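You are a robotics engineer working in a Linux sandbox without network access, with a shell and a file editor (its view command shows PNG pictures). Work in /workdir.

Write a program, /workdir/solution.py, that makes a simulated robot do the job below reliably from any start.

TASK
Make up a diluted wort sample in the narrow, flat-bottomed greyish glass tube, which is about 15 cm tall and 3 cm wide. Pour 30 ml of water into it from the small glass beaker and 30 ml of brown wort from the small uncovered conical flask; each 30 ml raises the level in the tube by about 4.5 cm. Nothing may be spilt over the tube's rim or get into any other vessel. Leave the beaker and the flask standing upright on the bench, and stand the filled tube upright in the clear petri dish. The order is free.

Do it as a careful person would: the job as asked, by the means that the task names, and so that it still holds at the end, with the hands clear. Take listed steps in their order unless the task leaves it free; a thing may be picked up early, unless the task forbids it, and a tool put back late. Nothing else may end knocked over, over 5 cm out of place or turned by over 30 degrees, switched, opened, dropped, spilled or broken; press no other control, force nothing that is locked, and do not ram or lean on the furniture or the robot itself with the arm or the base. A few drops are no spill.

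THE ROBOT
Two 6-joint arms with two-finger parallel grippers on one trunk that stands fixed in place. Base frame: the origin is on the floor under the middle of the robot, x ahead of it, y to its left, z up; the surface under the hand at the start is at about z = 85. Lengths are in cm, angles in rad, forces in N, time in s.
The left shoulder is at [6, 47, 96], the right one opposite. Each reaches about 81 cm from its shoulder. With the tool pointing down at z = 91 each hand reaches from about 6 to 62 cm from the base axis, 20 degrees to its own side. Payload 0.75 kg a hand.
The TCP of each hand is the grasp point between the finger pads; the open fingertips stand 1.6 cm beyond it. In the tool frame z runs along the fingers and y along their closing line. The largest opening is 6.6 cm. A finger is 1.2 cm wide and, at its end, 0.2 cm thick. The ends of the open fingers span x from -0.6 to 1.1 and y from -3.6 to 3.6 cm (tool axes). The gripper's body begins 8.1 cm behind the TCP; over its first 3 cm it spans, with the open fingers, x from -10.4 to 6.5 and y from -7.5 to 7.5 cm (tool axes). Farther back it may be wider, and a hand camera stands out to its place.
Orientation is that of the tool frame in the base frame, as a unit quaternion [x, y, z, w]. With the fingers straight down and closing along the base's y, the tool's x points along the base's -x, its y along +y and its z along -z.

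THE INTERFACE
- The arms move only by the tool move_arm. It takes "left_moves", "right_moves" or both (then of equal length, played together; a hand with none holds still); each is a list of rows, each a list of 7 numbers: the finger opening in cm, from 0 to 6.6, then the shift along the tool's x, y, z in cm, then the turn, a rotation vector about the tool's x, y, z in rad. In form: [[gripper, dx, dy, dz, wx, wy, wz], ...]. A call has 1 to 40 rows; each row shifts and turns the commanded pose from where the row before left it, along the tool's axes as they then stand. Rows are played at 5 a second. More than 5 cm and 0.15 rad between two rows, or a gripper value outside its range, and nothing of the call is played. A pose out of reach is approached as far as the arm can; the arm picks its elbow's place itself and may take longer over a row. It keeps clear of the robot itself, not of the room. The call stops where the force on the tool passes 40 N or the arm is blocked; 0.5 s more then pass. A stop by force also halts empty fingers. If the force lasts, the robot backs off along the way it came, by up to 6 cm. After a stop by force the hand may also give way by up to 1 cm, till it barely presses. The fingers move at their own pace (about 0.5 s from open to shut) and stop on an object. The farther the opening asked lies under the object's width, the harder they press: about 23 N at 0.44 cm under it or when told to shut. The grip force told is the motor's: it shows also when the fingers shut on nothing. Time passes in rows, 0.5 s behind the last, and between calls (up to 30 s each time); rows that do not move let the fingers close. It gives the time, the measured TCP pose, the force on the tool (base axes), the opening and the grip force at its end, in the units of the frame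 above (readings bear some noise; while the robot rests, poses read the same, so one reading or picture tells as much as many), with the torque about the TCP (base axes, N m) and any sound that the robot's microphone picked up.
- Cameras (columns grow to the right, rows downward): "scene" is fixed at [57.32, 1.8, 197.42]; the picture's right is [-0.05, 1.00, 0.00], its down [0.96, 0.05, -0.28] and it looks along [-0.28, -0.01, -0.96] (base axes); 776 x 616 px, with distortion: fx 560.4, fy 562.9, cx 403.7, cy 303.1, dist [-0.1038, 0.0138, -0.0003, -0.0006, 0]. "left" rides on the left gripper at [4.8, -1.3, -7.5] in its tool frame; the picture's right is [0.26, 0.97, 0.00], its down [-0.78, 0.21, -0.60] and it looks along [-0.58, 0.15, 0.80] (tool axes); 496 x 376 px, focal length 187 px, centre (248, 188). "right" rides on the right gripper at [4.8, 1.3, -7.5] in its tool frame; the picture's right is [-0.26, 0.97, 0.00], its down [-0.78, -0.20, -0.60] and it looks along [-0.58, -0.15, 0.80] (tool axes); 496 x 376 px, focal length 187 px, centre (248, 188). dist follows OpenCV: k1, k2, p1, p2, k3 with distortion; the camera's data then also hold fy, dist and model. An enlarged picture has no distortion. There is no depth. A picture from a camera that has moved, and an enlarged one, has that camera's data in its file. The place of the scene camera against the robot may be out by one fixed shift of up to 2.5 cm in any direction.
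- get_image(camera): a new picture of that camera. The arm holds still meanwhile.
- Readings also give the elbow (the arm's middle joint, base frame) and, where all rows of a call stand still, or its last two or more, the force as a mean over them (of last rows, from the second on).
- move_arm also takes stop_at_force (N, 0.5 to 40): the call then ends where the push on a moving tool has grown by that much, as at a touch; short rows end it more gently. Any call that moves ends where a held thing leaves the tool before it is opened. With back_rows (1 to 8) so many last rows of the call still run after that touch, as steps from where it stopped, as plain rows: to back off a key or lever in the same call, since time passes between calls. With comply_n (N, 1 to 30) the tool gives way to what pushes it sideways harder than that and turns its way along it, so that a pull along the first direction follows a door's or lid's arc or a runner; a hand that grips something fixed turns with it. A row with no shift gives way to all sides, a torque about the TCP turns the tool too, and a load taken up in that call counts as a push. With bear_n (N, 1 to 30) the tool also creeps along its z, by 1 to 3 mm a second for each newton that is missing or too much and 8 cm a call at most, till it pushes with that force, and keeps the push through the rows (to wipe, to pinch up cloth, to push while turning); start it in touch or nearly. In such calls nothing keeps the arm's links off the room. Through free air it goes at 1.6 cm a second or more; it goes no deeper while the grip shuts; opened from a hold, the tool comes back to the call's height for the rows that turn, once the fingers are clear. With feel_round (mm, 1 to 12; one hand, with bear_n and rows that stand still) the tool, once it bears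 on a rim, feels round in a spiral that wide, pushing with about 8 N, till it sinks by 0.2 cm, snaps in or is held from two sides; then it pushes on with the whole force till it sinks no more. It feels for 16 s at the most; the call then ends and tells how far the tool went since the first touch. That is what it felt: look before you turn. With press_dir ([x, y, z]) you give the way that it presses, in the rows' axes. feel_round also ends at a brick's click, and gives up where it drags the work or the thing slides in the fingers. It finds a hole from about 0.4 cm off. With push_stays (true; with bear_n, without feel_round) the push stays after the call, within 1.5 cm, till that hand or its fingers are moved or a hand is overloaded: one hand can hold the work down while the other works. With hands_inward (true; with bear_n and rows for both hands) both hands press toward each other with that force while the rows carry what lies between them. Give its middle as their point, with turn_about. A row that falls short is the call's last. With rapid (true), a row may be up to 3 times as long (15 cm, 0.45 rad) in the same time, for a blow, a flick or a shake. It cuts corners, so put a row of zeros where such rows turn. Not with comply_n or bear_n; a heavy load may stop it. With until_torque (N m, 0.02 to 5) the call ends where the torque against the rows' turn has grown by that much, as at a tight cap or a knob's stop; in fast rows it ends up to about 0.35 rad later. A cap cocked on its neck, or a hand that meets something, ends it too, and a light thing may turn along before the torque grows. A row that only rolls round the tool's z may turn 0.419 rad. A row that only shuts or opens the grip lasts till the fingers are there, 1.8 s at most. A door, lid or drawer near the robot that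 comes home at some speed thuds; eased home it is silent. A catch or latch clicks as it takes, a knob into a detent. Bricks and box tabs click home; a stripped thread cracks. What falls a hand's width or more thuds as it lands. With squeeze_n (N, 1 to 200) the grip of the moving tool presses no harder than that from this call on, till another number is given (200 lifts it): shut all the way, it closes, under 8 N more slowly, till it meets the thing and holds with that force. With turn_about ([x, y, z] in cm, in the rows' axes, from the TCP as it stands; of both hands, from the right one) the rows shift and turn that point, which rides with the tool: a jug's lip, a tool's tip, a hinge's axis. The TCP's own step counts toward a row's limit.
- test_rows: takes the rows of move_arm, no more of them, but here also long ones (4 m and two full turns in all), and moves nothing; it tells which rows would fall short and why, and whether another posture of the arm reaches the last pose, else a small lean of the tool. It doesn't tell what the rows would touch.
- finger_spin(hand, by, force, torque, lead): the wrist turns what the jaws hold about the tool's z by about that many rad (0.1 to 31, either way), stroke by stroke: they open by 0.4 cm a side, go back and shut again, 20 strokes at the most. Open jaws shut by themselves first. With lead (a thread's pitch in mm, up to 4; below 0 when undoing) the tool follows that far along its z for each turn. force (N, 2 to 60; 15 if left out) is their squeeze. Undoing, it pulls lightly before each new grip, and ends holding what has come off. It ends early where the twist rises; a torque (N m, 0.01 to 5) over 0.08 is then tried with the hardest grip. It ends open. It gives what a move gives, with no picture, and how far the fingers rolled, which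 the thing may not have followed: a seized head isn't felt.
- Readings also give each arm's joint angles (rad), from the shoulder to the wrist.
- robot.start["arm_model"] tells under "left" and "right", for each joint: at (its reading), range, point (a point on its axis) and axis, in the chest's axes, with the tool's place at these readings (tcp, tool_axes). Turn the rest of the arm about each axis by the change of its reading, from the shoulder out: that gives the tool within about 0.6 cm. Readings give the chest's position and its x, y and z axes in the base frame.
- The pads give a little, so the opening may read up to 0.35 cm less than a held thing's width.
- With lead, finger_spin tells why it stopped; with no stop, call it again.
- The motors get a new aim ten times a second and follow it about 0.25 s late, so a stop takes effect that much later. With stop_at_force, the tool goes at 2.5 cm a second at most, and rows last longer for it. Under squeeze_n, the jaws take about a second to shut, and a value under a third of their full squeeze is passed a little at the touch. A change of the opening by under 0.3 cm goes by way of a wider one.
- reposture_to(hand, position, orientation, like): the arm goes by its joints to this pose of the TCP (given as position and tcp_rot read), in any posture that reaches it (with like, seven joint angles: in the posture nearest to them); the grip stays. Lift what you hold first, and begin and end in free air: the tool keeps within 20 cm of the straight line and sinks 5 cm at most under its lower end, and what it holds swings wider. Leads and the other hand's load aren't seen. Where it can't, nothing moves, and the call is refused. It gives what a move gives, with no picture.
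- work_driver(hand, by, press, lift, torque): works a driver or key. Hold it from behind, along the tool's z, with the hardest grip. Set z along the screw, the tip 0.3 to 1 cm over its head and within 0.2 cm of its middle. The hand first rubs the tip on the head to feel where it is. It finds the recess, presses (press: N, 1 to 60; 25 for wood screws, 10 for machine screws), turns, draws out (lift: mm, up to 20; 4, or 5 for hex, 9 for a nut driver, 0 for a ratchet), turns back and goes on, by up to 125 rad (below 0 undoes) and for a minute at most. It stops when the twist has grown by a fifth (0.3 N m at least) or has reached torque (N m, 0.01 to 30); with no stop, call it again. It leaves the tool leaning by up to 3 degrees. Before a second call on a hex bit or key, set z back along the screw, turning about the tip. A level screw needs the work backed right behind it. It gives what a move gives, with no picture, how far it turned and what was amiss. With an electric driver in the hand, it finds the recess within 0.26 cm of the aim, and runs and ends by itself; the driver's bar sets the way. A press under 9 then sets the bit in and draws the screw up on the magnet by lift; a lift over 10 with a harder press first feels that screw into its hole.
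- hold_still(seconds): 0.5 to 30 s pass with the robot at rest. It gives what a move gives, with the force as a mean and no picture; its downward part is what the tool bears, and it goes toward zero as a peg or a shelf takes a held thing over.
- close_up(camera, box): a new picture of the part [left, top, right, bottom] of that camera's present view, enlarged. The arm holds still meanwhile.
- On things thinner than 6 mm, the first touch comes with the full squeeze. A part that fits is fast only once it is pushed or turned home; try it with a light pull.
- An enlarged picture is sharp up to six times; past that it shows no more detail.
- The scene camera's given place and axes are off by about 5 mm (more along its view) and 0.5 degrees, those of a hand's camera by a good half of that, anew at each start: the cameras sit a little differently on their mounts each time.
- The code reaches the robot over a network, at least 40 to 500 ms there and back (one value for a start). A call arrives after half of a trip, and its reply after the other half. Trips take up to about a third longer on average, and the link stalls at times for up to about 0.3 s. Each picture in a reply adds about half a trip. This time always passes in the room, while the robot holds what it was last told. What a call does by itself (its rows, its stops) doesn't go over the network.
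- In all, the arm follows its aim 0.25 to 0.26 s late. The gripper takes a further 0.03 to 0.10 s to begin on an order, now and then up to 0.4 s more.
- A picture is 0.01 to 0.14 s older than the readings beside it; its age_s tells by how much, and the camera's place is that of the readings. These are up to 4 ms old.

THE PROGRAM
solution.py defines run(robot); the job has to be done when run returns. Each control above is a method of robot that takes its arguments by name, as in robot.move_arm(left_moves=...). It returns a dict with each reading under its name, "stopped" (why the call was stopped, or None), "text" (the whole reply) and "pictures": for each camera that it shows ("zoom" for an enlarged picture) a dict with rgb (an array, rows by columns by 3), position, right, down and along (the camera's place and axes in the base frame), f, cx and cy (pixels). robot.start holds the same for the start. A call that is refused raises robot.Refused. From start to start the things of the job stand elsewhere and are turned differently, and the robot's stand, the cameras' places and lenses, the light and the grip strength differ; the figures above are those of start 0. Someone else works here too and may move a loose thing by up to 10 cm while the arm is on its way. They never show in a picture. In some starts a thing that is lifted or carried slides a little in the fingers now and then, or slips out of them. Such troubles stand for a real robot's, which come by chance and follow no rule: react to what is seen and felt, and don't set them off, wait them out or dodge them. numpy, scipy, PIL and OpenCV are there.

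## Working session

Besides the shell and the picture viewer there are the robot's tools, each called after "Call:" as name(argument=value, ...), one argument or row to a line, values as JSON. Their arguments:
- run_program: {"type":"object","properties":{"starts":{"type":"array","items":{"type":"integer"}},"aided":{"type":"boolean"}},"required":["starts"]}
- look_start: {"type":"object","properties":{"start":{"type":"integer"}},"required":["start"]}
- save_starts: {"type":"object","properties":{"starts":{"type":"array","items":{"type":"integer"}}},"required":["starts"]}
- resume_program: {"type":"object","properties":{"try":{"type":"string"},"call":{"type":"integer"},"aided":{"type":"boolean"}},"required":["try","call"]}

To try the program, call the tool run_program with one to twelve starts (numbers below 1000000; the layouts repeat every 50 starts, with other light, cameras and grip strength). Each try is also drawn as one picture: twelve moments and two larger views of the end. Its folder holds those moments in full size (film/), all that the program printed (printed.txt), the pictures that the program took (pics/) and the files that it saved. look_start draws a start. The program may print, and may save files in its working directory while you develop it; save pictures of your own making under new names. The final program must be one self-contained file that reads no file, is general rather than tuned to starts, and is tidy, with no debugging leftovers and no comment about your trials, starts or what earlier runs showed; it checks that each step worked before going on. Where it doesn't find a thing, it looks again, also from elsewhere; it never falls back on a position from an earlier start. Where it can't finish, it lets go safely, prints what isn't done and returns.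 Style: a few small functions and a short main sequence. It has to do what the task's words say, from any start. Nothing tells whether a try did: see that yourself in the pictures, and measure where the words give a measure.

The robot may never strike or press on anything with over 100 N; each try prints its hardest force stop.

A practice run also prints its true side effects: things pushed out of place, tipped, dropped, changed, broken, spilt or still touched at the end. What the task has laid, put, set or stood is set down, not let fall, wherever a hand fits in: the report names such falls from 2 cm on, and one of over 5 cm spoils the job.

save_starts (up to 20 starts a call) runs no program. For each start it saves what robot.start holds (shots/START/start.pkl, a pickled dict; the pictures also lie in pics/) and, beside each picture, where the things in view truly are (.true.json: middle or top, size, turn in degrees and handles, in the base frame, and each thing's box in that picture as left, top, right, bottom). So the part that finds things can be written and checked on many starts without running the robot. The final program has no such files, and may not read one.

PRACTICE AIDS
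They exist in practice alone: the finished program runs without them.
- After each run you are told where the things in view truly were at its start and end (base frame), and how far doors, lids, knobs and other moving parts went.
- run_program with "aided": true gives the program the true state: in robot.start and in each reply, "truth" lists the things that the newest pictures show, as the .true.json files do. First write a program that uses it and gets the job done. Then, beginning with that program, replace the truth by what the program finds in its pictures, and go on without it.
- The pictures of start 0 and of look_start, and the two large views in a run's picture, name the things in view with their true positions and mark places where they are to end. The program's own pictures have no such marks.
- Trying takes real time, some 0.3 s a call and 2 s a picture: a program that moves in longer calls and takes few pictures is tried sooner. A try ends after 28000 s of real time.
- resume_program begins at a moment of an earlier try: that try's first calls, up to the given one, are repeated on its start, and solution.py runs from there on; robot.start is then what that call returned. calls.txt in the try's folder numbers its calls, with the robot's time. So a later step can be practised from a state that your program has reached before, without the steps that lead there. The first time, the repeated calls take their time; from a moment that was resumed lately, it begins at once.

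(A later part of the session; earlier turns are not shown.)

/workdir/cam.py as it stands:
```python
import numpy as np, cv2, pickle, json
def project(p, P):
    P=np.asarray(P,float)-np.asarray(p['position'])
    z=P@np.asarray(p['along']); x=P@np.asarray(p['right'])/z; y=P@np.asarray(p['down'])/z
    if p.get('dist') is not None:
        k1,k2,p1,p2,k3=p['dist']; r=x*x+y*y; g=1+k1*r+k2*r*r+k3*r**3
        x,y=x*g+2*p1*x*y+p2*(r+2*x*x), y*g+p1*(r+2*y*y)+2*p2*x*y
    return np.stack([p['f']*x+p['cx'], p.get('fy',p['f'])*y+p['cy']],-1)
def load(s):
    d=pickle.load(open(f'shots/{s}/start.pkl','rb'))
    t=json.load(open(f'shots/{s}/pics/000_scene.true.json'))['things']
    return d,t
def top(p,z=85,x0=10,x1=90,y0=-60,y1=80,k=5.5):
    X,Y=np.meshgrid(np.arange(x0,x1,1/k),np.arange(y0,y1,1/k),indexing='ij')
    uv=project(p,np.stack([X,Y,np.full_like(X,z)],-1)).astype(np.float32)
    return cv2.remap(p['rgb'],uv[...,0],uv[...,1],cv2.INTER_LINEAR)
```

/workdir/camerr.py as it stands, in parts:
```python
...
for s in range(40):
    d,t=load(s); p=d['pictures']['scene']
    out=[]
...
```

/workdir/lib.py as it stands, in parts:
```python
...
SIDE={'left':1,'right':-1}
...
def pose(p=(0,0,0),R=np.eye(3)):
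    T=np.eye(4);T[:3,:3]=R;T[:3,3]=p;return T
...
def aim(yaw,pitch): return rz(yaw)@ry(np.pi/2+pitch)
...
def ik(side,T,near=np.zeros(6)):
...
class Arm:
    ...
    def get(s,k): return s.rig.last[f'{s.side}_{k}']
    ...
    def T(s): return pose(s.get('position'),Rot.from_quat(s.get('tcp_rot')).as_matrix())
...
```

View /workdir/m.png

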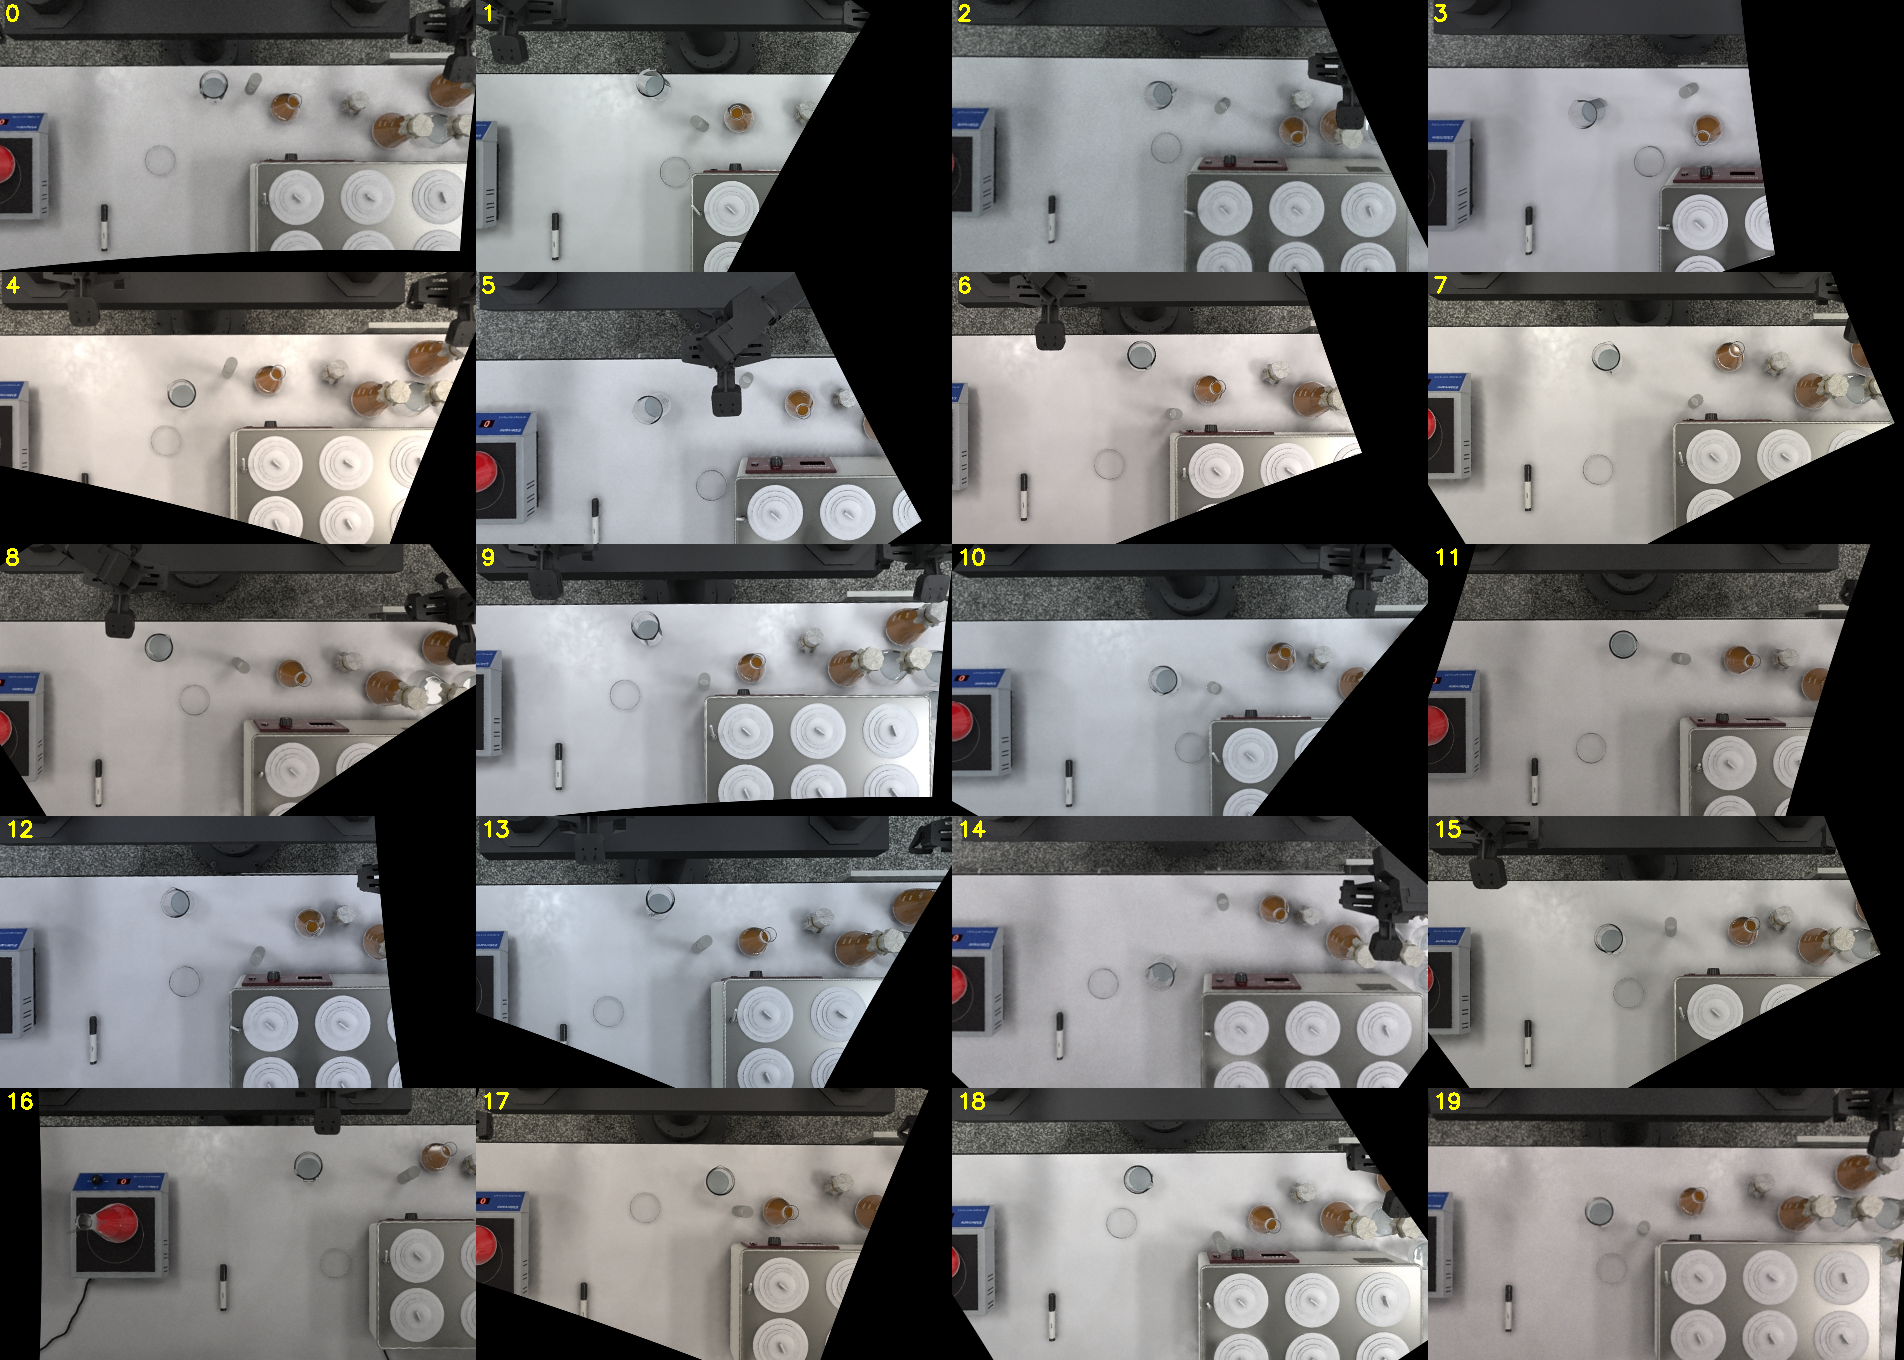

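```bash
cd /workdir; cat > per.py <<'E'
import numpy as np, cv2
BENCH=85.0
UP=np.array([0,0,1.])
SHAPES={
 'tube':dict(rings=[(1.6,0),(1.6,15)],walls=[(1.6,0,1.6,15)],r=1.6,h=15),
 'beaker':dict(rings=[(3.3,0.2),(3.65,9.5)],walls=[(3.4,0.3,3.4,9)],r=3.75,h=9.6),
 'flask':dict(rings=[(4.1,1.2),(1.8,14.1)],walls=[],r=4.25,h=14.2),
 'dish':dict(rings=[(4.35,1.4)],walls=[],r=4.4,h=1.4)}
def unit(v): return v/(np.linalg.norm(v,axis=-1,keepdims=True)+1e-9)
def project(p,P):
    "complex pixel"
    x,y,z=np.moveaxis((np.asarray(P)-p['position'])@np.array([p['right'],p['down'],p['along']]).T,-1,0)
    x,y=x/z,y/z
    k1,k2=(p.get('dist') or (0,0))[:2]
    r=x*x+y*y; g=1+k1*r+k2*r*r
    return p['f']*x*g+p['cx']+1j*(p.get('fy',p['f'])*y*g+p['cy'])
def sample(img,px):
    h,w=img.shape[:2]
    return img[np.clip(px.imag,0,h-1).astype(int),np.clip(px.real,0,w-1).astype(int)]
def gradients(p,s=0.8):
    g=cv2.GaussianBlur(np.log(p['rgb'].mean(2,dtype=np.float32)+30),(0,0),s)
    return (cv2.Scharr(g,-1,1,0)+1j*cv2.Scharr(g,-1,0,1))/32
def edges(p,blur,k=3):
    g=gradients(p); m=np.abs(g)
    E=g*g/(m*m+(k*np.percentile(m,30)+0.002)**2)
    E=cv2.GaussianBlur(E.real,(0,0),blur)+1j*cv2.GaussianBlur(E.imag,(0,0),blur)
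    E[[0,-1]]=0;E[:,[0,-1]]=0
    return E
def outline(shape,foot,axis,eye,n):
    foot=foot[:,None];axis=np.broadcast_to(axis,foot[:,0].shape)[:,None]
    to=eye-foot; he=(to*axis).sum(-1,keepdims=True); side=to-he*axis
    u=unit(side); v=np.cross(axis,u); d=(side*u).sum(-1,keepdims=True)
    at=lambda r,h,a: foot+h*axis+r*(np.cos(a)*u+np.sin(a)*v)
    t=np.linspace(0,1,n+1)[:,None]
    for r,h in shape['rings']: yield at(r,h,2*np.pi*t)
    t=t[::3]
    for r0,h0,r1,h1 in shape['walls']:
        a=np.arccos(np.clip((r0+(r1-r0)*(he-h0)/(h1-h0))/d,-1,1))
        for s in (a,-a): yield at(r0+(r1-r0)*t,h0+(h1-h0)*t,s)
def match(p,E,shape,foot,axis=UP,n=30):
    tot=L=0
    for c in outline(shape,foot,axis,np.array(p['position']),n):
        px=project(p,c); s=px[:,2:]-px[:,:-2]; l=np.abs(s)+1e-6
        tot=tot-((sample(E,px[:,1:-1])*np.conj(s*s)).real/l).sum(1); L=L+l.sum(1)
    return tot/L
def bench_mask(p):
    m=np.abs(gradients(p,1.2)); gray=p['rgb'].mean(2)
    t,_=cv2.threshold(gray.astype(np.uint8),0,255,cv2.THRESH_OTSU)
    ok=((m<0.016)&(gray>0.8*t)).astype(np.uint8)
    ok=cv2.morphologyEx(ok,cv2.MORPH_OPEN,np.ones((5,5),np.uint8))
    n,lab,st,_=cv2.connectedComponentsWithStats(ok,connectivity=4)
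    return (lab==1+st[1:,4].argmax()).astype(np.uint8)
E
cat > t1.py <<'E'
from per import *
import cam
ims=[]
for s in range(0,40):
    d,t=cam.load(s); p=d['pictures']['scene']
    m=bench_mask(p); im=p['rgb'][...,::-1].copy(); im[m>0,0]=0
    im=cv2.resize(im,None,fx=.32,fy=.32,interpolation=cv2.INTER_AREA); cv2.putText(im,str(s),(5,20),0,.7,(0,0,255),2); ims.append(im)
    assert abs(d['chest position'][2]-96)<.1
cv2.imwrite('m.png',np.vstack([np.hstack(ims[i:i+8]) for i in range(0,40,8)]))
print(type(p['dist']),type(p['position']),p.keys())
E
python t1.py
```

```text
<class 'numpy.ndarray'> <class 'numpy.ndarray'> dict_keys(['position', 'right', 'down', 'along', 'f', 'cx', 'cy', 'fy', 'dist', 'model', 'age_s', 'rgb'])
```

View /workdir/m.png

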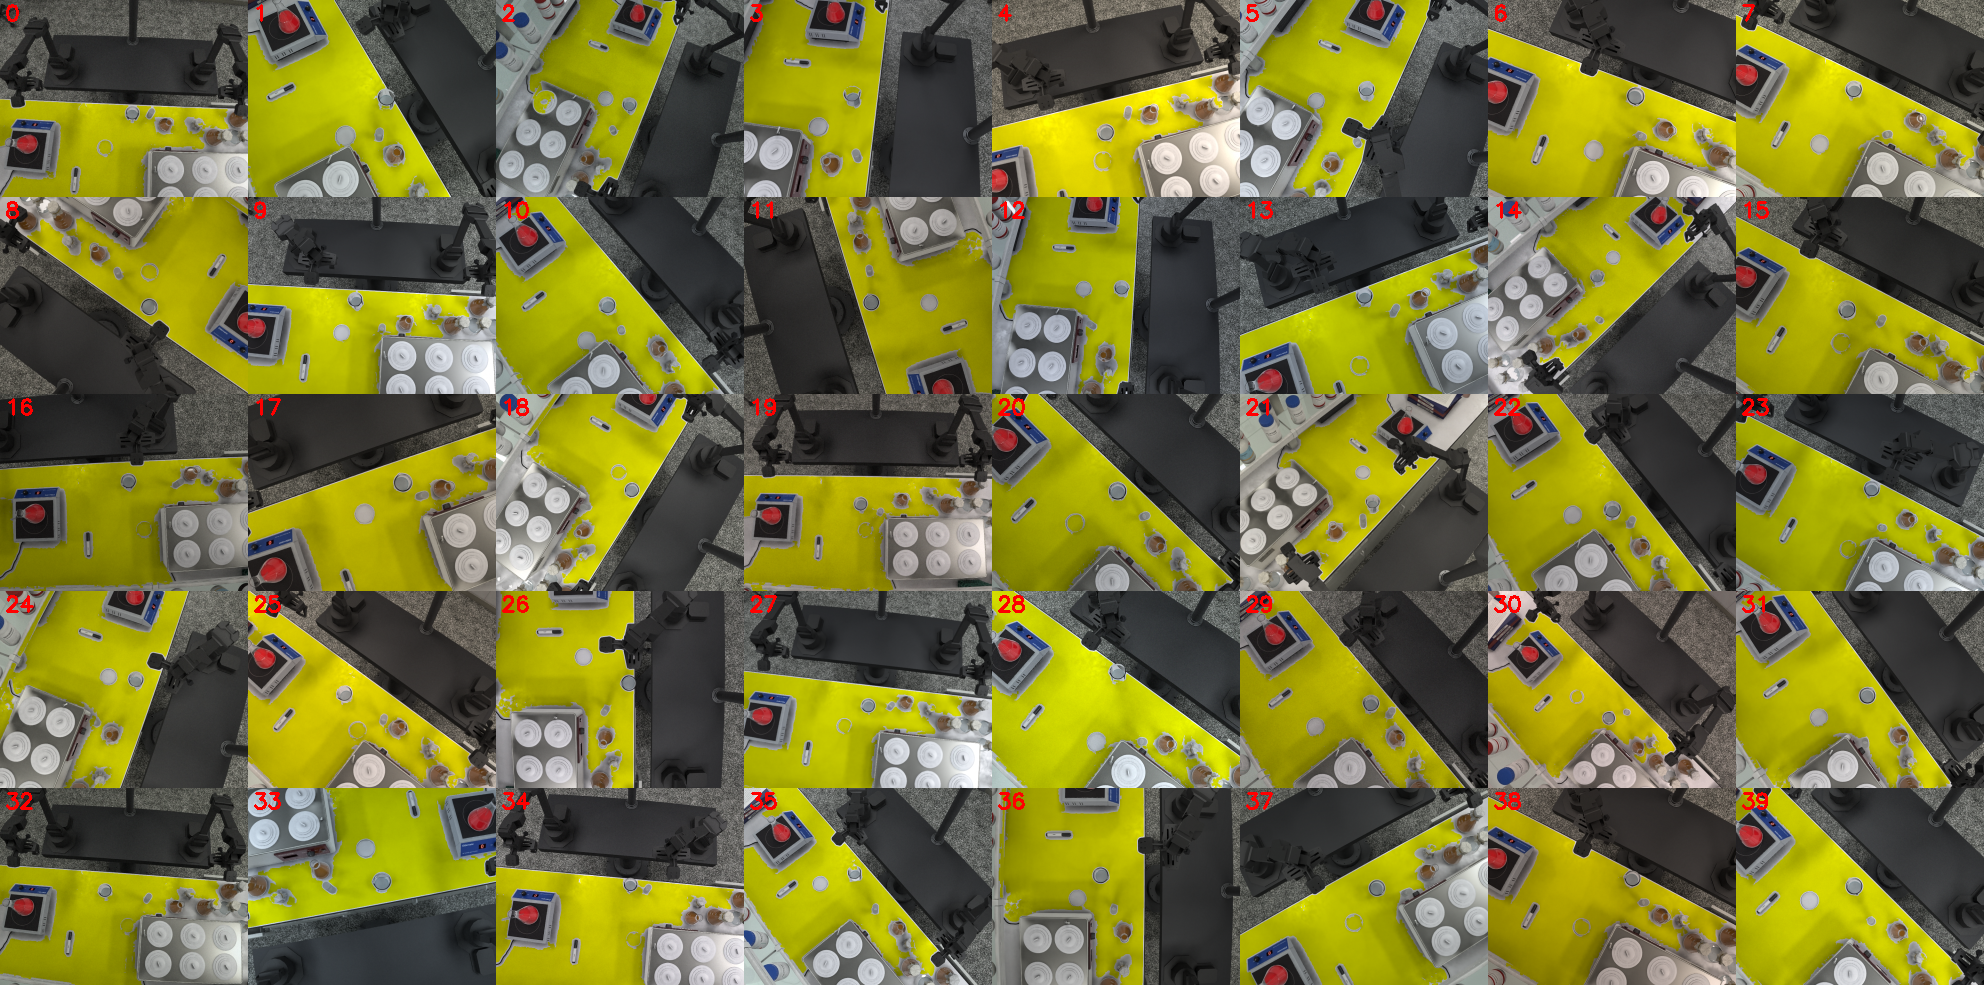

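```bash
cd /workdir; sed -i "s/(p.get('dist') or (0,0))\[:2\]/p.get('dist',(0,0))[:2]/; s/np.ones((5,5),np.uint8))/np.ones((7,7),np.uint8))/" per.py
cat >> per.py <<'E'
def circle(r,h,n=16):
    a=np.arange(n)*2*np.pi/n
    return np.c_[r*np.cos(a),r*np.sin(a),np.full(n,h)]
def cues(p):
    m=bench_mask(p)
    L=np.log(cv2.GaussianBlur(p['rgb'].astype(np.float32),(0,0),1)+10)
    L-=np.median(L[m>0],0)
    return m.astype(np.float32),L
def scores(p,name,F,E,m,L):
    sh=SHAPES[name]
    e=match(p,E,sh,F,n=24)
    on=lambda img,r,h: sample(img,project(p,F[:,None]+circle(r,h))).mean(1)
    warm=L[...,0]-L[...,2]; lum=L.mean(2)
    sur=on(m,sh['r']+2.5,sh['h']/2)
    if name=='flask': a=on((warm>0.35)&(L[...,1]-L[...,2]>0.15),2.8,3)-on(warm>0.35,5.2,2)
    if name=='beaker': a=on((warm<-0.04)&(warm>-0.3)&(lum>-0.7),1.8,2.5)
    if name=='tube': a=on((abs(warm)<0.1)&(lum<-0.1)&(lum>-0.6),1.0,7)
    if name=='dish': a=on((abs(warm)<0.1)&(lum>-0.35),2.5,0)
    return e,sur,a
E
cat > t2.py <<'E'
from per import *
import cam,time
np.set_printoptions(precision=2,suppress=True,linewidth=170)
X,Y=np.mgrid[22:82:.3,-45:80:.3]
F0=np.c_[X.ravel(),Y.ravel(),np.full(X.size,BENCH)]
for s in range(0,40):
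    d,t=cam.load(s); p=d['pictures']['scene']; t0=time.time()
    m,L=cues(p); E=edges(p,1.0)
    near=cv2.distanceTransform((1-m).astype(np.uint8),cv2.DIST_L2,3)<40; near[[0,-1]]=0; near[:,[0,-1]]=0
    F=F0[sample(near,project(p,F0))]
    o=f'{s:2d}'
    for n in SHAPES:
        c=np.array([a for a in t if n in a['name'] and ('small' in a['name'] or n in('tube','dish')) and 'test' not in a['name']][0]['centre'])
        e,sur,a=scores(p,n,F,E,m,L); S=e+0.5*np.minimum(sur,0.6)+0.5*a
        ok=np.linalg.norm(F[:,:2]-c[:2],axis=1)<3.5
        i=np.argmax(S-9*~ok); far=np.linalg.norm(F-F[i],axis=1)>3; j=np.argmax(S-9*~far)
        o+=f' | {n[0]} {F[i,:2]-c[:2]} e{e[i]:.2f} s{sur[i]:.1f} a{a[i]:.1f} {S[i]:.2f}>{S[j]:.2f}'+('!!' if S[i]<S[j]+.1 else '  ')
    print(o,round(time.time()-t0,1),flush=True)
E
python t2.py
```

```text
 0 | t [1.5 1. ] e0.60 s0.8 a1.0 1.40>0.96   | b [0.9 0.9] e0.55 s0.8 a1.0 1.35>0.76   | f [1.1 0.9] e0.58 s0.7 a0.9 1.32>0.81   | d [1.3 0.9] e0.44 s1.0 a1.0 1.24>1.48!! 3.3
 1 | t [-1.2 -0.7] e0.60 s1.0 a1.0 1.40>1.02   | b [-1.5 -1.2] e0.44 s0.7 a1.0 1.24>0.90   | f [-1.2 -0.8] e0.75 s1.0 a0.3 1.21>0.75   | d [-1.3 -0.7] e0.72 s0.8 a1.0 1.52>1.23   2.2
 2 | t [-0.7 -0.1] e0.54 s1.0 a1.0 1.34>1.00   | b [-0.9 -0.3] e0.46 s1.0 a1.0 1.26>0.60   | f [-0.5 -0.4] e0.45 s0.1 a0.6 0.82>0.68   | d [-1.  -0.2] e0.55 s1.0 a1.0 1.35>1.42!! 2.7
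 3 | t [1.9 0.5] e0.67 s1.0 a1.0 1.47>1.07   | b [ 2.1 -0.1] e0.52 s0.9 a0.8 1.22>0.82   | f [2.1 0.4] e0.69 s1.0 a0.7 1.34>0.77   | d [1.6 0.5] e0.77 s1.0 a1.0 1.57>1.42   2.1
 4 | t [0.5 0.3] e0.57 s1.0 a1.0 1.37>1.04   | b [0.3 0.1] e0.76 s1.0 a1.0 1.56>0.90   | f [ 0.3 -0.1] e0.65 s0.8 a0.9 1.42>0.88   | d [0.3 0.3] e0.53 s1.0 a1.0 1.33>1.27!! 2.6
 5 | t [2.4 0.6] e0.55 s0.5 a1.0 1.30>0.98   | b [ 2.9 -0.6] e0.36 s0.9 a1.0 1.16>0.81   | f [2.3 0.4] e0.68 s0.9 a0.6 1.26>0.75   | d [2.6 0.6] e0.66 s0.8 a1.0 1.46>1.53!! 2.6
 6 | t [0.4 1.5] e0.56 s1.0 a1.0 1.36>1.03   | b [0.1 1.5] e0.83 s0.8 a1.0 1.63>0.84   | f [0.4 1.5] e0.64 s0.9 a0.9 1.41>0.92   | d [0.5 1.5] e0.64 s1.0 a1.0 1.44>1.57!! 2.6
 7 | t [-2.1 -0.3] e0.66 s1.0 a1.0 1.46>1.03   | b [-2.3 -0.7] e0.63 s1.0 a1.0 1.43>0.88   | f [-2.  -0.2] e0.62 s0.9 a0.6 1.23>0.94   | d [-2.2 -0.3] e0.72 s1.0 a1.0 1.52>1.53!! 3.0
 8 | t [-0.4 -1.2] e0.60 s1.0 a1.0 1.40>1.08   | b [-0.3 -1.4] e0.75 s1.0 a1.0 1.55>0.81   | f [-0.2 -0.9] e0.68 s0.8 a0.8 1.38>0.94   | d [-0.2 -0.7] e0.62 s1.0 a1.0 1.42>1.50!! 2.6
 9 | t [-0.1 -0.1] e0.56 s0.8 a1.0 1.36>1.02   | b [-0.8 -0.1] e0.56 s0.9 a1.0 1.36>0.85   | f [-0.3  0. ] e0.63 s0.8 a0.8 1.33>0.92   | d [-0.3 -0.1] e0.68 s1.0 a1.0 1.48>1.51!! 2.7
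10 | t [-0.4  0.1] e0.64 s1.0 a1.0 1.44>0.99   | b [-0.6 -0.7] e0.63 s1.0 a1.0 1.43>0.78   | f [-1.  -0.1] e0.55 s0.6 a0.7 1.18>0.81   | d [-0.6  0.1] e0.55 s0.8 a1.0 1.35>1.53!! 2.5
11 | t [-0.8  1.3] e0.64 s1.0 a1.0 1.44>1.05   | b [-0.5  1.2] e0.74 s1.0 a1.0 1.54>0.80   | f [-0.8  1.2] e0.69 s0.6 a0.9 1.41>0.88   | d [-0.9  1.6] e0.64 s1.0 a1.0 1.44>1.53!! 2.1
12 | t [-0.4 -1.5] e0.50 s0.8 a1.0 1.30>0.93   | b [-0.3 -2.4] e0.53 s1.0 a1.0 1.33>0.92   | f [-0.6 -1.4] e0.59 s0.6 a0.4 1.06>0.73   | d [ 0.  -2.1] e0.67 s1.0 a1.0 1.47>1.48!! 2.1
13 | t [2.1 1.3] e0.59 s1.0 a1.0 1.39>1.05   | b [1.4 1.3] e0.60 s0.6 a1.0 1.40>0.74   | f [1.9 1.6] e0.65 s0.7 a0.9 1.39>0.82   | d [2.3 1.1] e0.61 s1.0 a1.0 1.41>1.64!! 2.7
14 | t [-0.8  1.7] e0.63 s1.0 a1.0 1.43>0.99   | b [-0.2  1.5] e0.33 s0.9 a1.0 1.13>0.80   | f [-1.   1.6] e0.51 s0.6 a0.8 1.17>0.86   | d [-0.7  1.7] e0.58 s1.0 a1.0 1.38>1.36!! 2.7
15 | t [1.2 0.2] e0.65 s1.0 a1.0 1.45>1.06   | b [ 0.8 -0.4] e0.64 s1.0 a1.0 1.44>0.80   | f [1.  0.5] e0.66 s0.8 a0.9 1.40>0.90   | d [ 1.4 -0.2] e0.51 s1.0 a1.0 1.31>1.40!! 3.1
16 | t [-1.7  1.1] e0.57 s0.7 a1.0 1.37>0.97   | b [-2.   0.8] e0.72 s1.0 a1.0 1.52>0.68   | f [-2.1  1.1] e0.57 s0.6 a0.6 1.16>0.86   | d [-1.6  0.7] e0.42 s1.0 a1.0 1.22>1.51!! 3.0
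17 | t [-1.1  2.3] e0.57 s0.9 a1.0 1.37>1.03   | b [-1.2  2.8] e0.79 s1.0 a1.0 1.59>0.79   | f [-0.9  2.7] e0.68 s0.8 a0.9 1.42>0.90   | d [-1.3  2.6] e0.57 s1.0 a1.0 1.37>1.59!! 2.4
18 | t [1.3 0. ] e0.44 s0.5 a1.0 1.19>1.03   | b [ 1.  -0.4] e0.72 s0.9 a1.0 1.52>0.84   | f [1.3 0.1] e0.65 s0.6 a0.7 1.27>0.94   | d [ 1.6 -0.1] e0.61 s1.0 a1.0 1.41>1.62!! 2.6
19 | t [-0.2 -0.6] e0.48 s0.9 a1.0 1.28>1.02   | b [-0.6 -1. ] e0.73 s1.0 a0.9 1.50>0.80   | f [-0.3 -0.9] e0.51 s0.8 a1.0 1.31>0.81   | d [-0.5 -1. ] e0.35 s1.0 a1.0 1.15>1.56!! 2.8
20 | t [1.2 0.5] e0.62 s1.0 a1.0 1.42>1.06   | b [1.1 0.2] e0.75 s1.0 a1.0 1.55>0.74   | f [1.1 0.8] e0.62 s0.9 a0.9 1.39>0.85   | d [1.5 0.6] e0.58 s1.0 a1.0 1.38>1.49!! 2.9
21 | t [0.8 1.3] e0.70 s0.8 a1.0 1.50>1.10   | b [1.5 0.6] e0.42 s0.9 a0.5 0.97>0.80   | f [1.1 1.3] e0.68 s0.7 a0.8 1.38>0.78   | d [1.2 0.9] e0.72 s1.0 a1.0 1.52>1.48!! 2.8
22 | t [-0.4 -0.7] e0.60 s1.0 a1.0 1.40>0.98   | b [-0.8 -0.7] e0.61 s1.0 a1.0 1.41>0.86   | f [-0.5 -0.6] e0.71 s1.0 a0.2 1.14>0.78   | d [-0.7 -0.5] e0.75 s1.0 a1.0 1.55>1.34   2.8
23 | t [-0.  -1.3] e0.71 s1.0 a0.9 1.48>1.04   | b [-0.9 -1.6] e0.74 s0.8 a1.0 1.54>0.83   | f [-0.2 -1.1] e0.66 s0.8 a0.9 1.43>0.92   | d [ 0.  -1.7] e0.59 s0.9 a1.0 1.39>1.58!! 3.3
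24 | t [-0.7  0.3] e0.42 s0.5 a1.0 1.17>1.02   | b [-1.2 -0.5] e0.51 s1.0 a1.0 1.31>0.90   | f [-1. -0.] e0.57 s0.9 a0.4 1.09>0.74   | d [-0.7 -0.1] e0.68 s1.0 a1.0 1.48>1.51!! 2.3
25 | t [-0.1  0.6] e0.62 s0.9 a1.0 1.42>0.97   | b [-0.1 -0.2] e0.51 s1.0 a1.0 1.31>0.85   | f [-0.2  0.7] e0.64 s0.9 a0.4 1.15>0.93   | d [-0.1  0.4] e0.58 s0.9 a1.0 1.38>1.50!! 3.2
26 | t [-0.8 -0.6] e0.62 s0.9 a1.0 1.42>1.05   | b [-0.7 -0.6] e0.77 s0.7 a1.0 1.57>0.84   | f [-0.9 -0.5] e0.68 s0.7 a0.9 1.45>0.85   | d [-0.8 -1. ] e0.68 s1.0 a1.0 1.48>1.44!! 2.5
27 | t [-0.1  1.6] e0.64 s0.9 a1.0 1.44>1.02   | b [-0.7  1.7] e0.77 s1.0 a1.0 1.57>0.89   | f [-0.3  1.7] e0.64 s0.7 a0.9 1.41>0.89   | d [-0.5  1.5] e0.62 s1.0 a1.0 1.42>1.59!! 2.6
28 | t [-1.3  1.1] e0.51 s0.6 a1.0 1.31>1.03   | b [-1.5  0.6] e0.55 s0.7 a0.9 1.31>0.76   | f [-1.2  1.4] e0.61 s0.8 a0.9 1.38>0.95   | d [-1.1  0.8] e0.51 s0.9 a1.0 1.31>1.24!! 2.7
29 | t [1.8 1.6] e0.46 s0.8 a1.0 1.26>0.98   | b [1.6 1.4] e0.66 s1.0 a1.0 1.46>0.77   | f [2.  1.6] e0.58 s0.9 a0.5 1.13>0.73   | d [1.7 1.8] e0.58 s1.0 a1.0 1.38>1.31!! 2.2
30 | t [ 1.2 -0.1] e0.61 s1.0 a1.0 1.41>1.03   | b [ 1.5 -0.1] e0.77 s1.0 a0.9 1.51>0.73   | f [ 1.  -0.4] e0.53 s0.2 a0.9 1.06>0.95   | d [0.7 0.2] e0.62 s1.0 a1.0 1.42>1.59!! 2.9
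31 | t [-0.9  0.8] e0.57 s0.6 a1.0 1.35>1.08   | b [-1.3  0.7] e0.85 s1.0 a1.0 1.65>0.81   | f [-1.   0.8] e0.57 s0.6 a1.0 1.35>0.94   | d [-0.9  0.5] e0.69 s1.0 a1.0 1.49>1.61!! 2.5
32 | t [-0.6 -0.9] e0.58 s1.0 a1.0 1.38>0.94   | b [-1.2 -1.6] e0.55 s1.0 a0.9 1.32>0.62   | f [-0.5 -0.7] e0.61 s0.1 a0.8 1.07>0.84   | d [-0.7 -1.5] e0.31 s0.8 a1.0 1.11>1.48!! 2.4
33 | t [1.2 0.2] e0.70 s0.8 a1.0 1.50>1.02   | b [ 1.4 -0.6] e0.67 s1.0 a1.0 1.47>0.76   | f [1.5 0.1] e0.68 s0.4 a0.8 1.24>0.85   | d [ 1.4 -0.1] e0.69 s1.0 a1.0 1.49>1.60!! 2.9
34 | t [-0.8 -1.2] e0.55 s1.0 a1.0 1.35>0.94   | b [-1.2 -1.2] e0.67 s0.7 a1.0 1.47>0.58   | f [-1.  -1.3] e0.61 s0.1 a0.9 1.08>0.83   | d [-0.8 -1.5] e0.45 s0.9 a1.0 1.25>1.47!! 2.6
35 | t [ 0.8 -0.6] e0.61 s1.0 a1.0 1.41>0.98   | b [ 0.5 -1.1] e0.48 s1.0 a1.0 1.28>0.80   | f [ 0.6 -0.5] e0.67 s0.6 a0.5 1.22>0.70   | d [ 0.5 -0.6] e0.71 s1.0 a1.0 1.51>1.42!! 2.4
36 | t [1.2 1.8] e0.67 s1.0 a1.0 1.47>1.07   | b [1.2 1.7] e0.82 s1.0 a1.0 1.62>0.84   | f [1.  2.2] e0.67 s0.9 a0.9 1.44>0.96   | d [1.3 1.7] e0.63 s0.9 a1.0 1.43>1.61!! 2.2
37 | t [ 0.  -1.2] e0.49 s0.6 a1.0 1.27>1.04   | b [-0.4 -1.1] e0.84 s1.0 a1.0 1.64>0.73   | f [-0.2 -0.9] e0.68 s0.1 a0.8 1.14>0.96   | d [-0.3 -1.3] e0.64 s1.0 a1.0 1.44>1.33   2.3
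38 | t [-0.3 -1.8] e0.69 s1.0 a1.0 1.49>1.04   | b [-0.8 -1.5] e0.76 s0.7 a1.0 1.56>0.86   | f [-0.6 -1.7] e0.63 s0.8 a0.9 1.36>0.87   | d [-0.6 -1.6] e0.70 s1.0 a1.0 1.50>1.50!! 2.6
39 | t [ 1.2 -0. ] e0.65 s1.0 a1.0 1.45>1.04   | b [ 1.2 -0.6] e0.77 s1.0 a1.0 1.57>0.79   | f [1.1 0.3] e0.63 s0.9 a0.8 1.30>0.87   | d [ 1.5 -0.2] e0.73 s1.0 a1.0 1.53>1.56!! 3.0
```

```bash
cd /workdir; df -h . | tail -1; ls runs/010_start1/pics | head -12; ls runs/010_start1/pics | wc -l; du -sh runs/010_start1/pics runs/010_start1/film; cat runs/010_start1/pics/003*.json | head -c 1500; head -20 runs/010_start1/calls.txt; python -c "
import pickle;d=pickle.load(open('shots/5/start.pkl','rb'));print(d.keys(),d['pictures'].keys());print(d['text'])"; python -c "import scipy,numpy,cv2,sys;print(scipy.__version__,numpy.__version__,cv2.__version__,sys.version)"; python - <<'E'
import pickle
for s in range(40):
    d=pickle.load(open(f'/workdir/shots/{s}/start.pkl','rb')); print(s,d['left_position'],d['right_position'],list(d['pictures']),d['pictures']['left']['f'])
E
```

```text
/dev/vda        252G  1.8G   80G   3% /
000_left.json
000_left.png
000_right.json
000_right.png
000_scene.json
000_scene.png
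001_scene.json
001_scene.png
005_right.json
005_right.png
006_zoom.json
006_zoom.png
90
18M	runs/010_start1/pics
2.5M	runs/010_start1/film
1 0.3 s get_image
2 4.9 s move_arm
3 6.9 s move_arm
4 7.3 s get_image
5 8.0 s close_up
6 9.8 s move_arm
7 10.9 s move_arm
8 12.9 s move_arm
9 16.4 s move_arm
10 16.9 s get_image
11 17.5 s close_up
12 21.9 s move_arm
13 22.4 s get_image
14 26.4 s move_arm
15 28.3 s move_arm
16 28.8 s get_image
17 29.4 s close_up
18 31.2 s move_arm
19 32.4 s move_arm
20 34.5 s move_arm
dict_keys(['stopped', 'text', 'clock', 'left_position', 'left_tcp_rot', 'left_contact_force', 'left_wrist_torque', 'left_grip_width', 'left_gripper_force', 'left_joint angles', 'left_elbow', 'right_position', 'right_tcp_rot', 'right_contact_force', 'right_wrist_torque', 'right_grip_width', 'right_gripper_force', 'right_joint angles', 'right_elbow', 'chest position', 'chest axes', 'pictures', 'arm_model']) dict_keys(['scene', 'right', 'left'])
clock: 0.0
left_position: [29.95, 18.93, 120.72]
left_tcp_rot: [0.001, 1.0, 0.004, -0.004]
left_contact_force: [-0.6, 1.1, -1.7]
left_wrist_torque: [-0.08, 0.0, -0.04]
left_grip_width: 6.6
left_gripper_force: 0.1
left_joint angles: [0.862, 0.211, 0.0, 0.771, 0.002, 2.169, 0.862]
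left_elbow: [13.89, 37.78, 124.11]
right_position: [30.05, -46.99, 115.82]
right_tcp_rot: [0.0, 1.0, 0.0, -0.003]
right_contact_force: [0.3, 0.0, -0.3]
right_wrist_torque: [0.04, -0.04, 0.03]
right_grip_width: 6.6
right_gripper_force: 0.0
right_joint angles: [-0.002, -0.335, 0.0, 1.583, 0.0, 1.901, -0.002]
right_elbow: [1.81, -47.01, 126.31]
chest position: [-0.01, 0.0, 95.99]
chest axes: [[1.0, 0.0, 0.0], [0.0, 1.0, 0.0], [0.0, 0.0, 1.0]]
1.16.1 2.3.5 4.12.0 3.13.15 (main, Aug  5 2026, 12:25:43) [GCC 15.3.0]
0 [30.07, 47.01, 115.81] [30.07, -47.04, 115.81] ['scene', 'right', 'left'] 186.9
1 [30.06, 46.95, 115.81] [30.04, -18.81, 120.72] ['scene', 'right', 'left'] 186.9
2 [30.05, 46.96, 115.77] [30.05, -47.01, 115.8] ['scene', 'right', 'left'] 186.9
3 [30.03, 47.02, 115.79] [30.03, -46.97, 115.8] ['scene', 'right', 'left'] 186.9
4 [30.09, 47.02, 115.83] [27.92, -21.82, 120.75] ['scene', 'right', 'left'] 186.9
5 [29.95, 18.93, 120.72] [30.05, -46.99, 115.82] ['scene', 'right', 'left'] 186.9
6 [30.02, 46.99, 115.78] [27.48, -22.44, 120.75] ['scene', 'right', 'left'] 186.9
7 [30.06, 46.95, 115.79] [30.05, -47.04, 115.84] ['scene', 'right', 'left'] 186.9
8 [30.04, 46.99, 115.78] [24.97, -14.85, 120.71] ['scene', 'right', 'left'] 186.9
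9 [30.08, 47.0, 115.78] [29.98, -18.89, 120.77] ['scene', 'right', 'left'] 186.9
10 [30.03, 47.04, 115.81] [30.08, -46.99, 115.82] ['scene', 'right', 'left'] 186.9
11 [30.06, 47.05, 115.86] [30.08, -47.05, 115.77] ['scene', 'right', 'left'] 186.9
12 [30.01, 47.02, 115.76] [30.07, -47.03, 115.82] ['scene', 'right', 'left'] 186.9
13 [30.02, 46.99, 115.76] [27.67, -22.16, 120.73] ['scene', 'right', 'left'] 186.9
14 [30.03, 46.95, 115.79] [30.06, -47.0, 115.86] ['scene', 'right', 'left'] 186.9
15 [30.02, 47.01, 115.83] [30.59, -17.98, 120.67] ['scene', 'right', 'left'] 186.9
16 [25.03, 33.55, 120.81] [30.03, -47.03, 115.8] ['scene', 'right', 'left'] 186.9
17 [30.04, 47.03, 115.78] [30.04, -47.07, 115.83] ['scene', 'right', 'left'] 186.9
18 [30.05, 47.05, 115.78] [30.07, -46.99, 115.89] ['scene', 'right', 'left'] 186.9
19 [30.02, 46.97, 115.83] [30.02, -47.04, 115.86] ['scene', 'right', 'left'] 186.9
20 [30.05, 46.96, 115.79] [30.05, -47.06, 115.87] ['scene', 'right', 'left'] 186.9
21 [30.06, 46.94, 115.82] [30.52, -18.09, 120.64] ['scene', 'right', 'left'] 186.9
22 [30.05, 46.95, 115.83] [29.9, -19.01, 120.74] ['scene', 'right', 'left'] 186.9
23 [24.92, 14.82, 120.73] [30.04, -47.02, 115.83] ['scene', 'right', 'left'] 186.9
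24 [30.04, 47.03, 115.81] [24.75, -15.16, 120.72] ['scene', 'right', 'left'] 186.9
25 [30.07, 47.03, 115.78] [30.06, -47.04, 115.81] ['scene', 'right', 'left'] 186.9
26 [30.04, 46.94, 115.83] [29.92, -19.07, 120.72] ['scene', 'right', 'left'] 186.9
27 [30.05, 47.04, 115.83] [30.08, -47.05, 115.81] ['scene', 'right', 'left'] 186.9
28 [30.04, 46.94, 115.79] [30.22, -18.62, 120.67] ['scene', 'right', 'left'] 186.9
29 [30.05, 46.96, 115.78] [27.31, -22.53, 120.79] ['scene', 'right', 'left'] 186.9
30 [30.02, 46.96, 115.84] [30.03, -47.03, 115.83] ['scene', 'right', 'left'] 186.9
31 [30.02, 46.99, 115.8] [30.03, -47.0, 115.8] ['scene', 'right', 'left'] 186.9
32 [30.05, 46.96, 115.74] [30.06, -46.98, 115.81] ['scene', 'right', 'left'] 186.9
33 [29.99, 47.05, 115.8] [30.04, -47.06, 115.78] ['scene', 'right', 'left'] 186.9
34 [30.03, 18.91, 120.78] [30.06, -47.04, 115.8] ['scene', 'right', 'left'] 186.9
35 [30.07, 47.01, 115.8] [29.78, -19.33, 120.78] ['scene', 'right', 'left'] 186.9
36 [30.02, 47.03, 115.8] [24.81, -15.04, 120.73] ['scene', 'right', 'left'] 186.9
37 [30.07, 46.98, 115.84] [30.53, -18.01, 120.63] ['scene', 'right', 'left'] 186.9
38 [30.03, 47.03, 115.81] [28.91, -20.56, 120.76] ['scene', 'right', 'left'] 186.9
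39 [30.04, 46.99, 115.83] [30.03, -47.02, 115.8] ['scene', 'right', 'left'] 186.9cat: 'runs/010_start1/pics/003*.json': No such file or directory
```

```bash
cd /workdir; cat > rec.py <<'E'
"""Development only: records every call of a try, and loads the record again."""
import pickle, numpy as np, cv2, glob, os
np.set_printoptions(precision=2,suppress=True,linewidth=190)
NAMES={'tube':'comparison tube','beaker':'small beaker','flask':'small wort flask','dish':'petri dish'}
class Rec:
    def __init__(s,robot):
        s.r=robot; s.start=robot.start; s.Refused=robot.Refused; s.n=0; s.tag=''; s.truth={}; s.f=open('rec.pkl','wb'); s.see(robot.start); s.last=robot.start
    def see(s,r):
        for t in r.get('truth') or []:
            for k,v in NAMES.items():
                if t['name']==v: s.truth[k]=t
    def note(s,kind,**kw):
        pickle.dump(dict(n=s.n,call=kind,tag=s.tag,truth=dict(s.truth),**kw),s.f); s.f.flush()
    def __getattr__(s,name):
        def call(**kw):
            s.n+=1
            r=getattr(s.r,name)(**kw); s.see(r)
            if 'left_position' in r: s.last=r
            for k,p in (r.get('pictures') or {}).items(): p['id']=f'{s.n:03d}_{k}'
            pics={k:{a:b for a,b in p.items() if a!='rgb'} for k,p in (r.get('pictures') or {}).items()}
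            ex=[l for l in r['text'].split('\n') if not l.startswith(('left_','right_','chest','clock','stops so far')) and 'joints allow' not in l]
            if (ex or r['stopped']) and not pics: print(f'   #{s.n} {name} TEXT',ex,r['stopped'])
            s.note(name,kw=kw,pics=pics,read={k:v for k,v in s.last.items() if k not in('pictures','truth','arm_model')})
            return r
        return call
def load(d):
    out=[]
    with open(d+'/rec.pkl','rb') as f:
        while True:
            try: out.append(pickle.load(f))
            except EOFError: break
    for e in out: e['dir']=d
    return out
def pic(e):
    p=dict(list(e['pics'].values())[0]); p['rgb']=cv2.imread(f"{e['dir']}/pics/{p['id']}.png")[...,::-1].copy(); return p
def sheet(ims,cols,w,out='m.png'):
    ims=[cv2.resize(i,(w,int(i.shape[0]*w/i.shape[1])),interpolation=cv2.INTER_AREA if w<i.shape[1] else cv2.INTER_CUBIC) for i in ims]
    h=max(i.shape[0] for i in ims); ims=[np.pad(i,((0,h-i.shape[0]),(0,0),(0,0))) for i in ims]
    while len(ims)%cols: ims.append(ims[0]*0)
    cv2.imwrite(out,np.vstack([np.hstack(ims[i:i+cols]) for i in range(0,len(ims),cols)]))
E
cat > solution.py <<'E'
import sys; sys.path.insert(0,'/workdir')
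from lib import *
from rec import Rec
rad=np.radians
def run(robot):
    r=Rec(robot); sc=robot.start['pictures']['scene']
    def to(side,T):
        q=ik(side,T,np.array([0,0,0,0,1.5,0])); k=-SIDE[side]
        x=r.reposture_to(hand=side,position=T[:3,3].tolist(),orientation=Rot.from_matrix(T[:3,:3]).as_quat().tolist(),like=np.insert(q*[k,1,1,k,1,k],2,0).tolist())
        print(x['clock'],side,T[:3,3],x[side+'_position'],x[side+'_joint angles'])
    def zoom(P):
        u=project(sc,P); hs=np.array([776,616])/12; u=np.clip(u,hs,[776,616]-hs)
        r.close_up(camera='scene',box=np.r_[u-hs,u+hs].tolist())
    home=lambda s: pose((14,25*SIDE[s],117),aim(-1.2*SIDE[s],np.pi/2))
    for s in SIDE: to(s,home(s))
    r.move_arm(left_moves=[[0]*7],right_moves=[[0]*7])
    r.tag='wide'; r.get_image(camera='scene')
    for k in ('tube','beaker','flask','dish'):
        r.tag=k; zoom(r.truth[k]['centre'])
    for s in SIDE:
        to(s,pose((42,0,111),aim(-SIDE[s]*rad(20),rad(8))))
        r.tag='tip '+s; zoom(r.last[s+'_position'])
        to(s,home(s))
E
```

```text
(no output)
```

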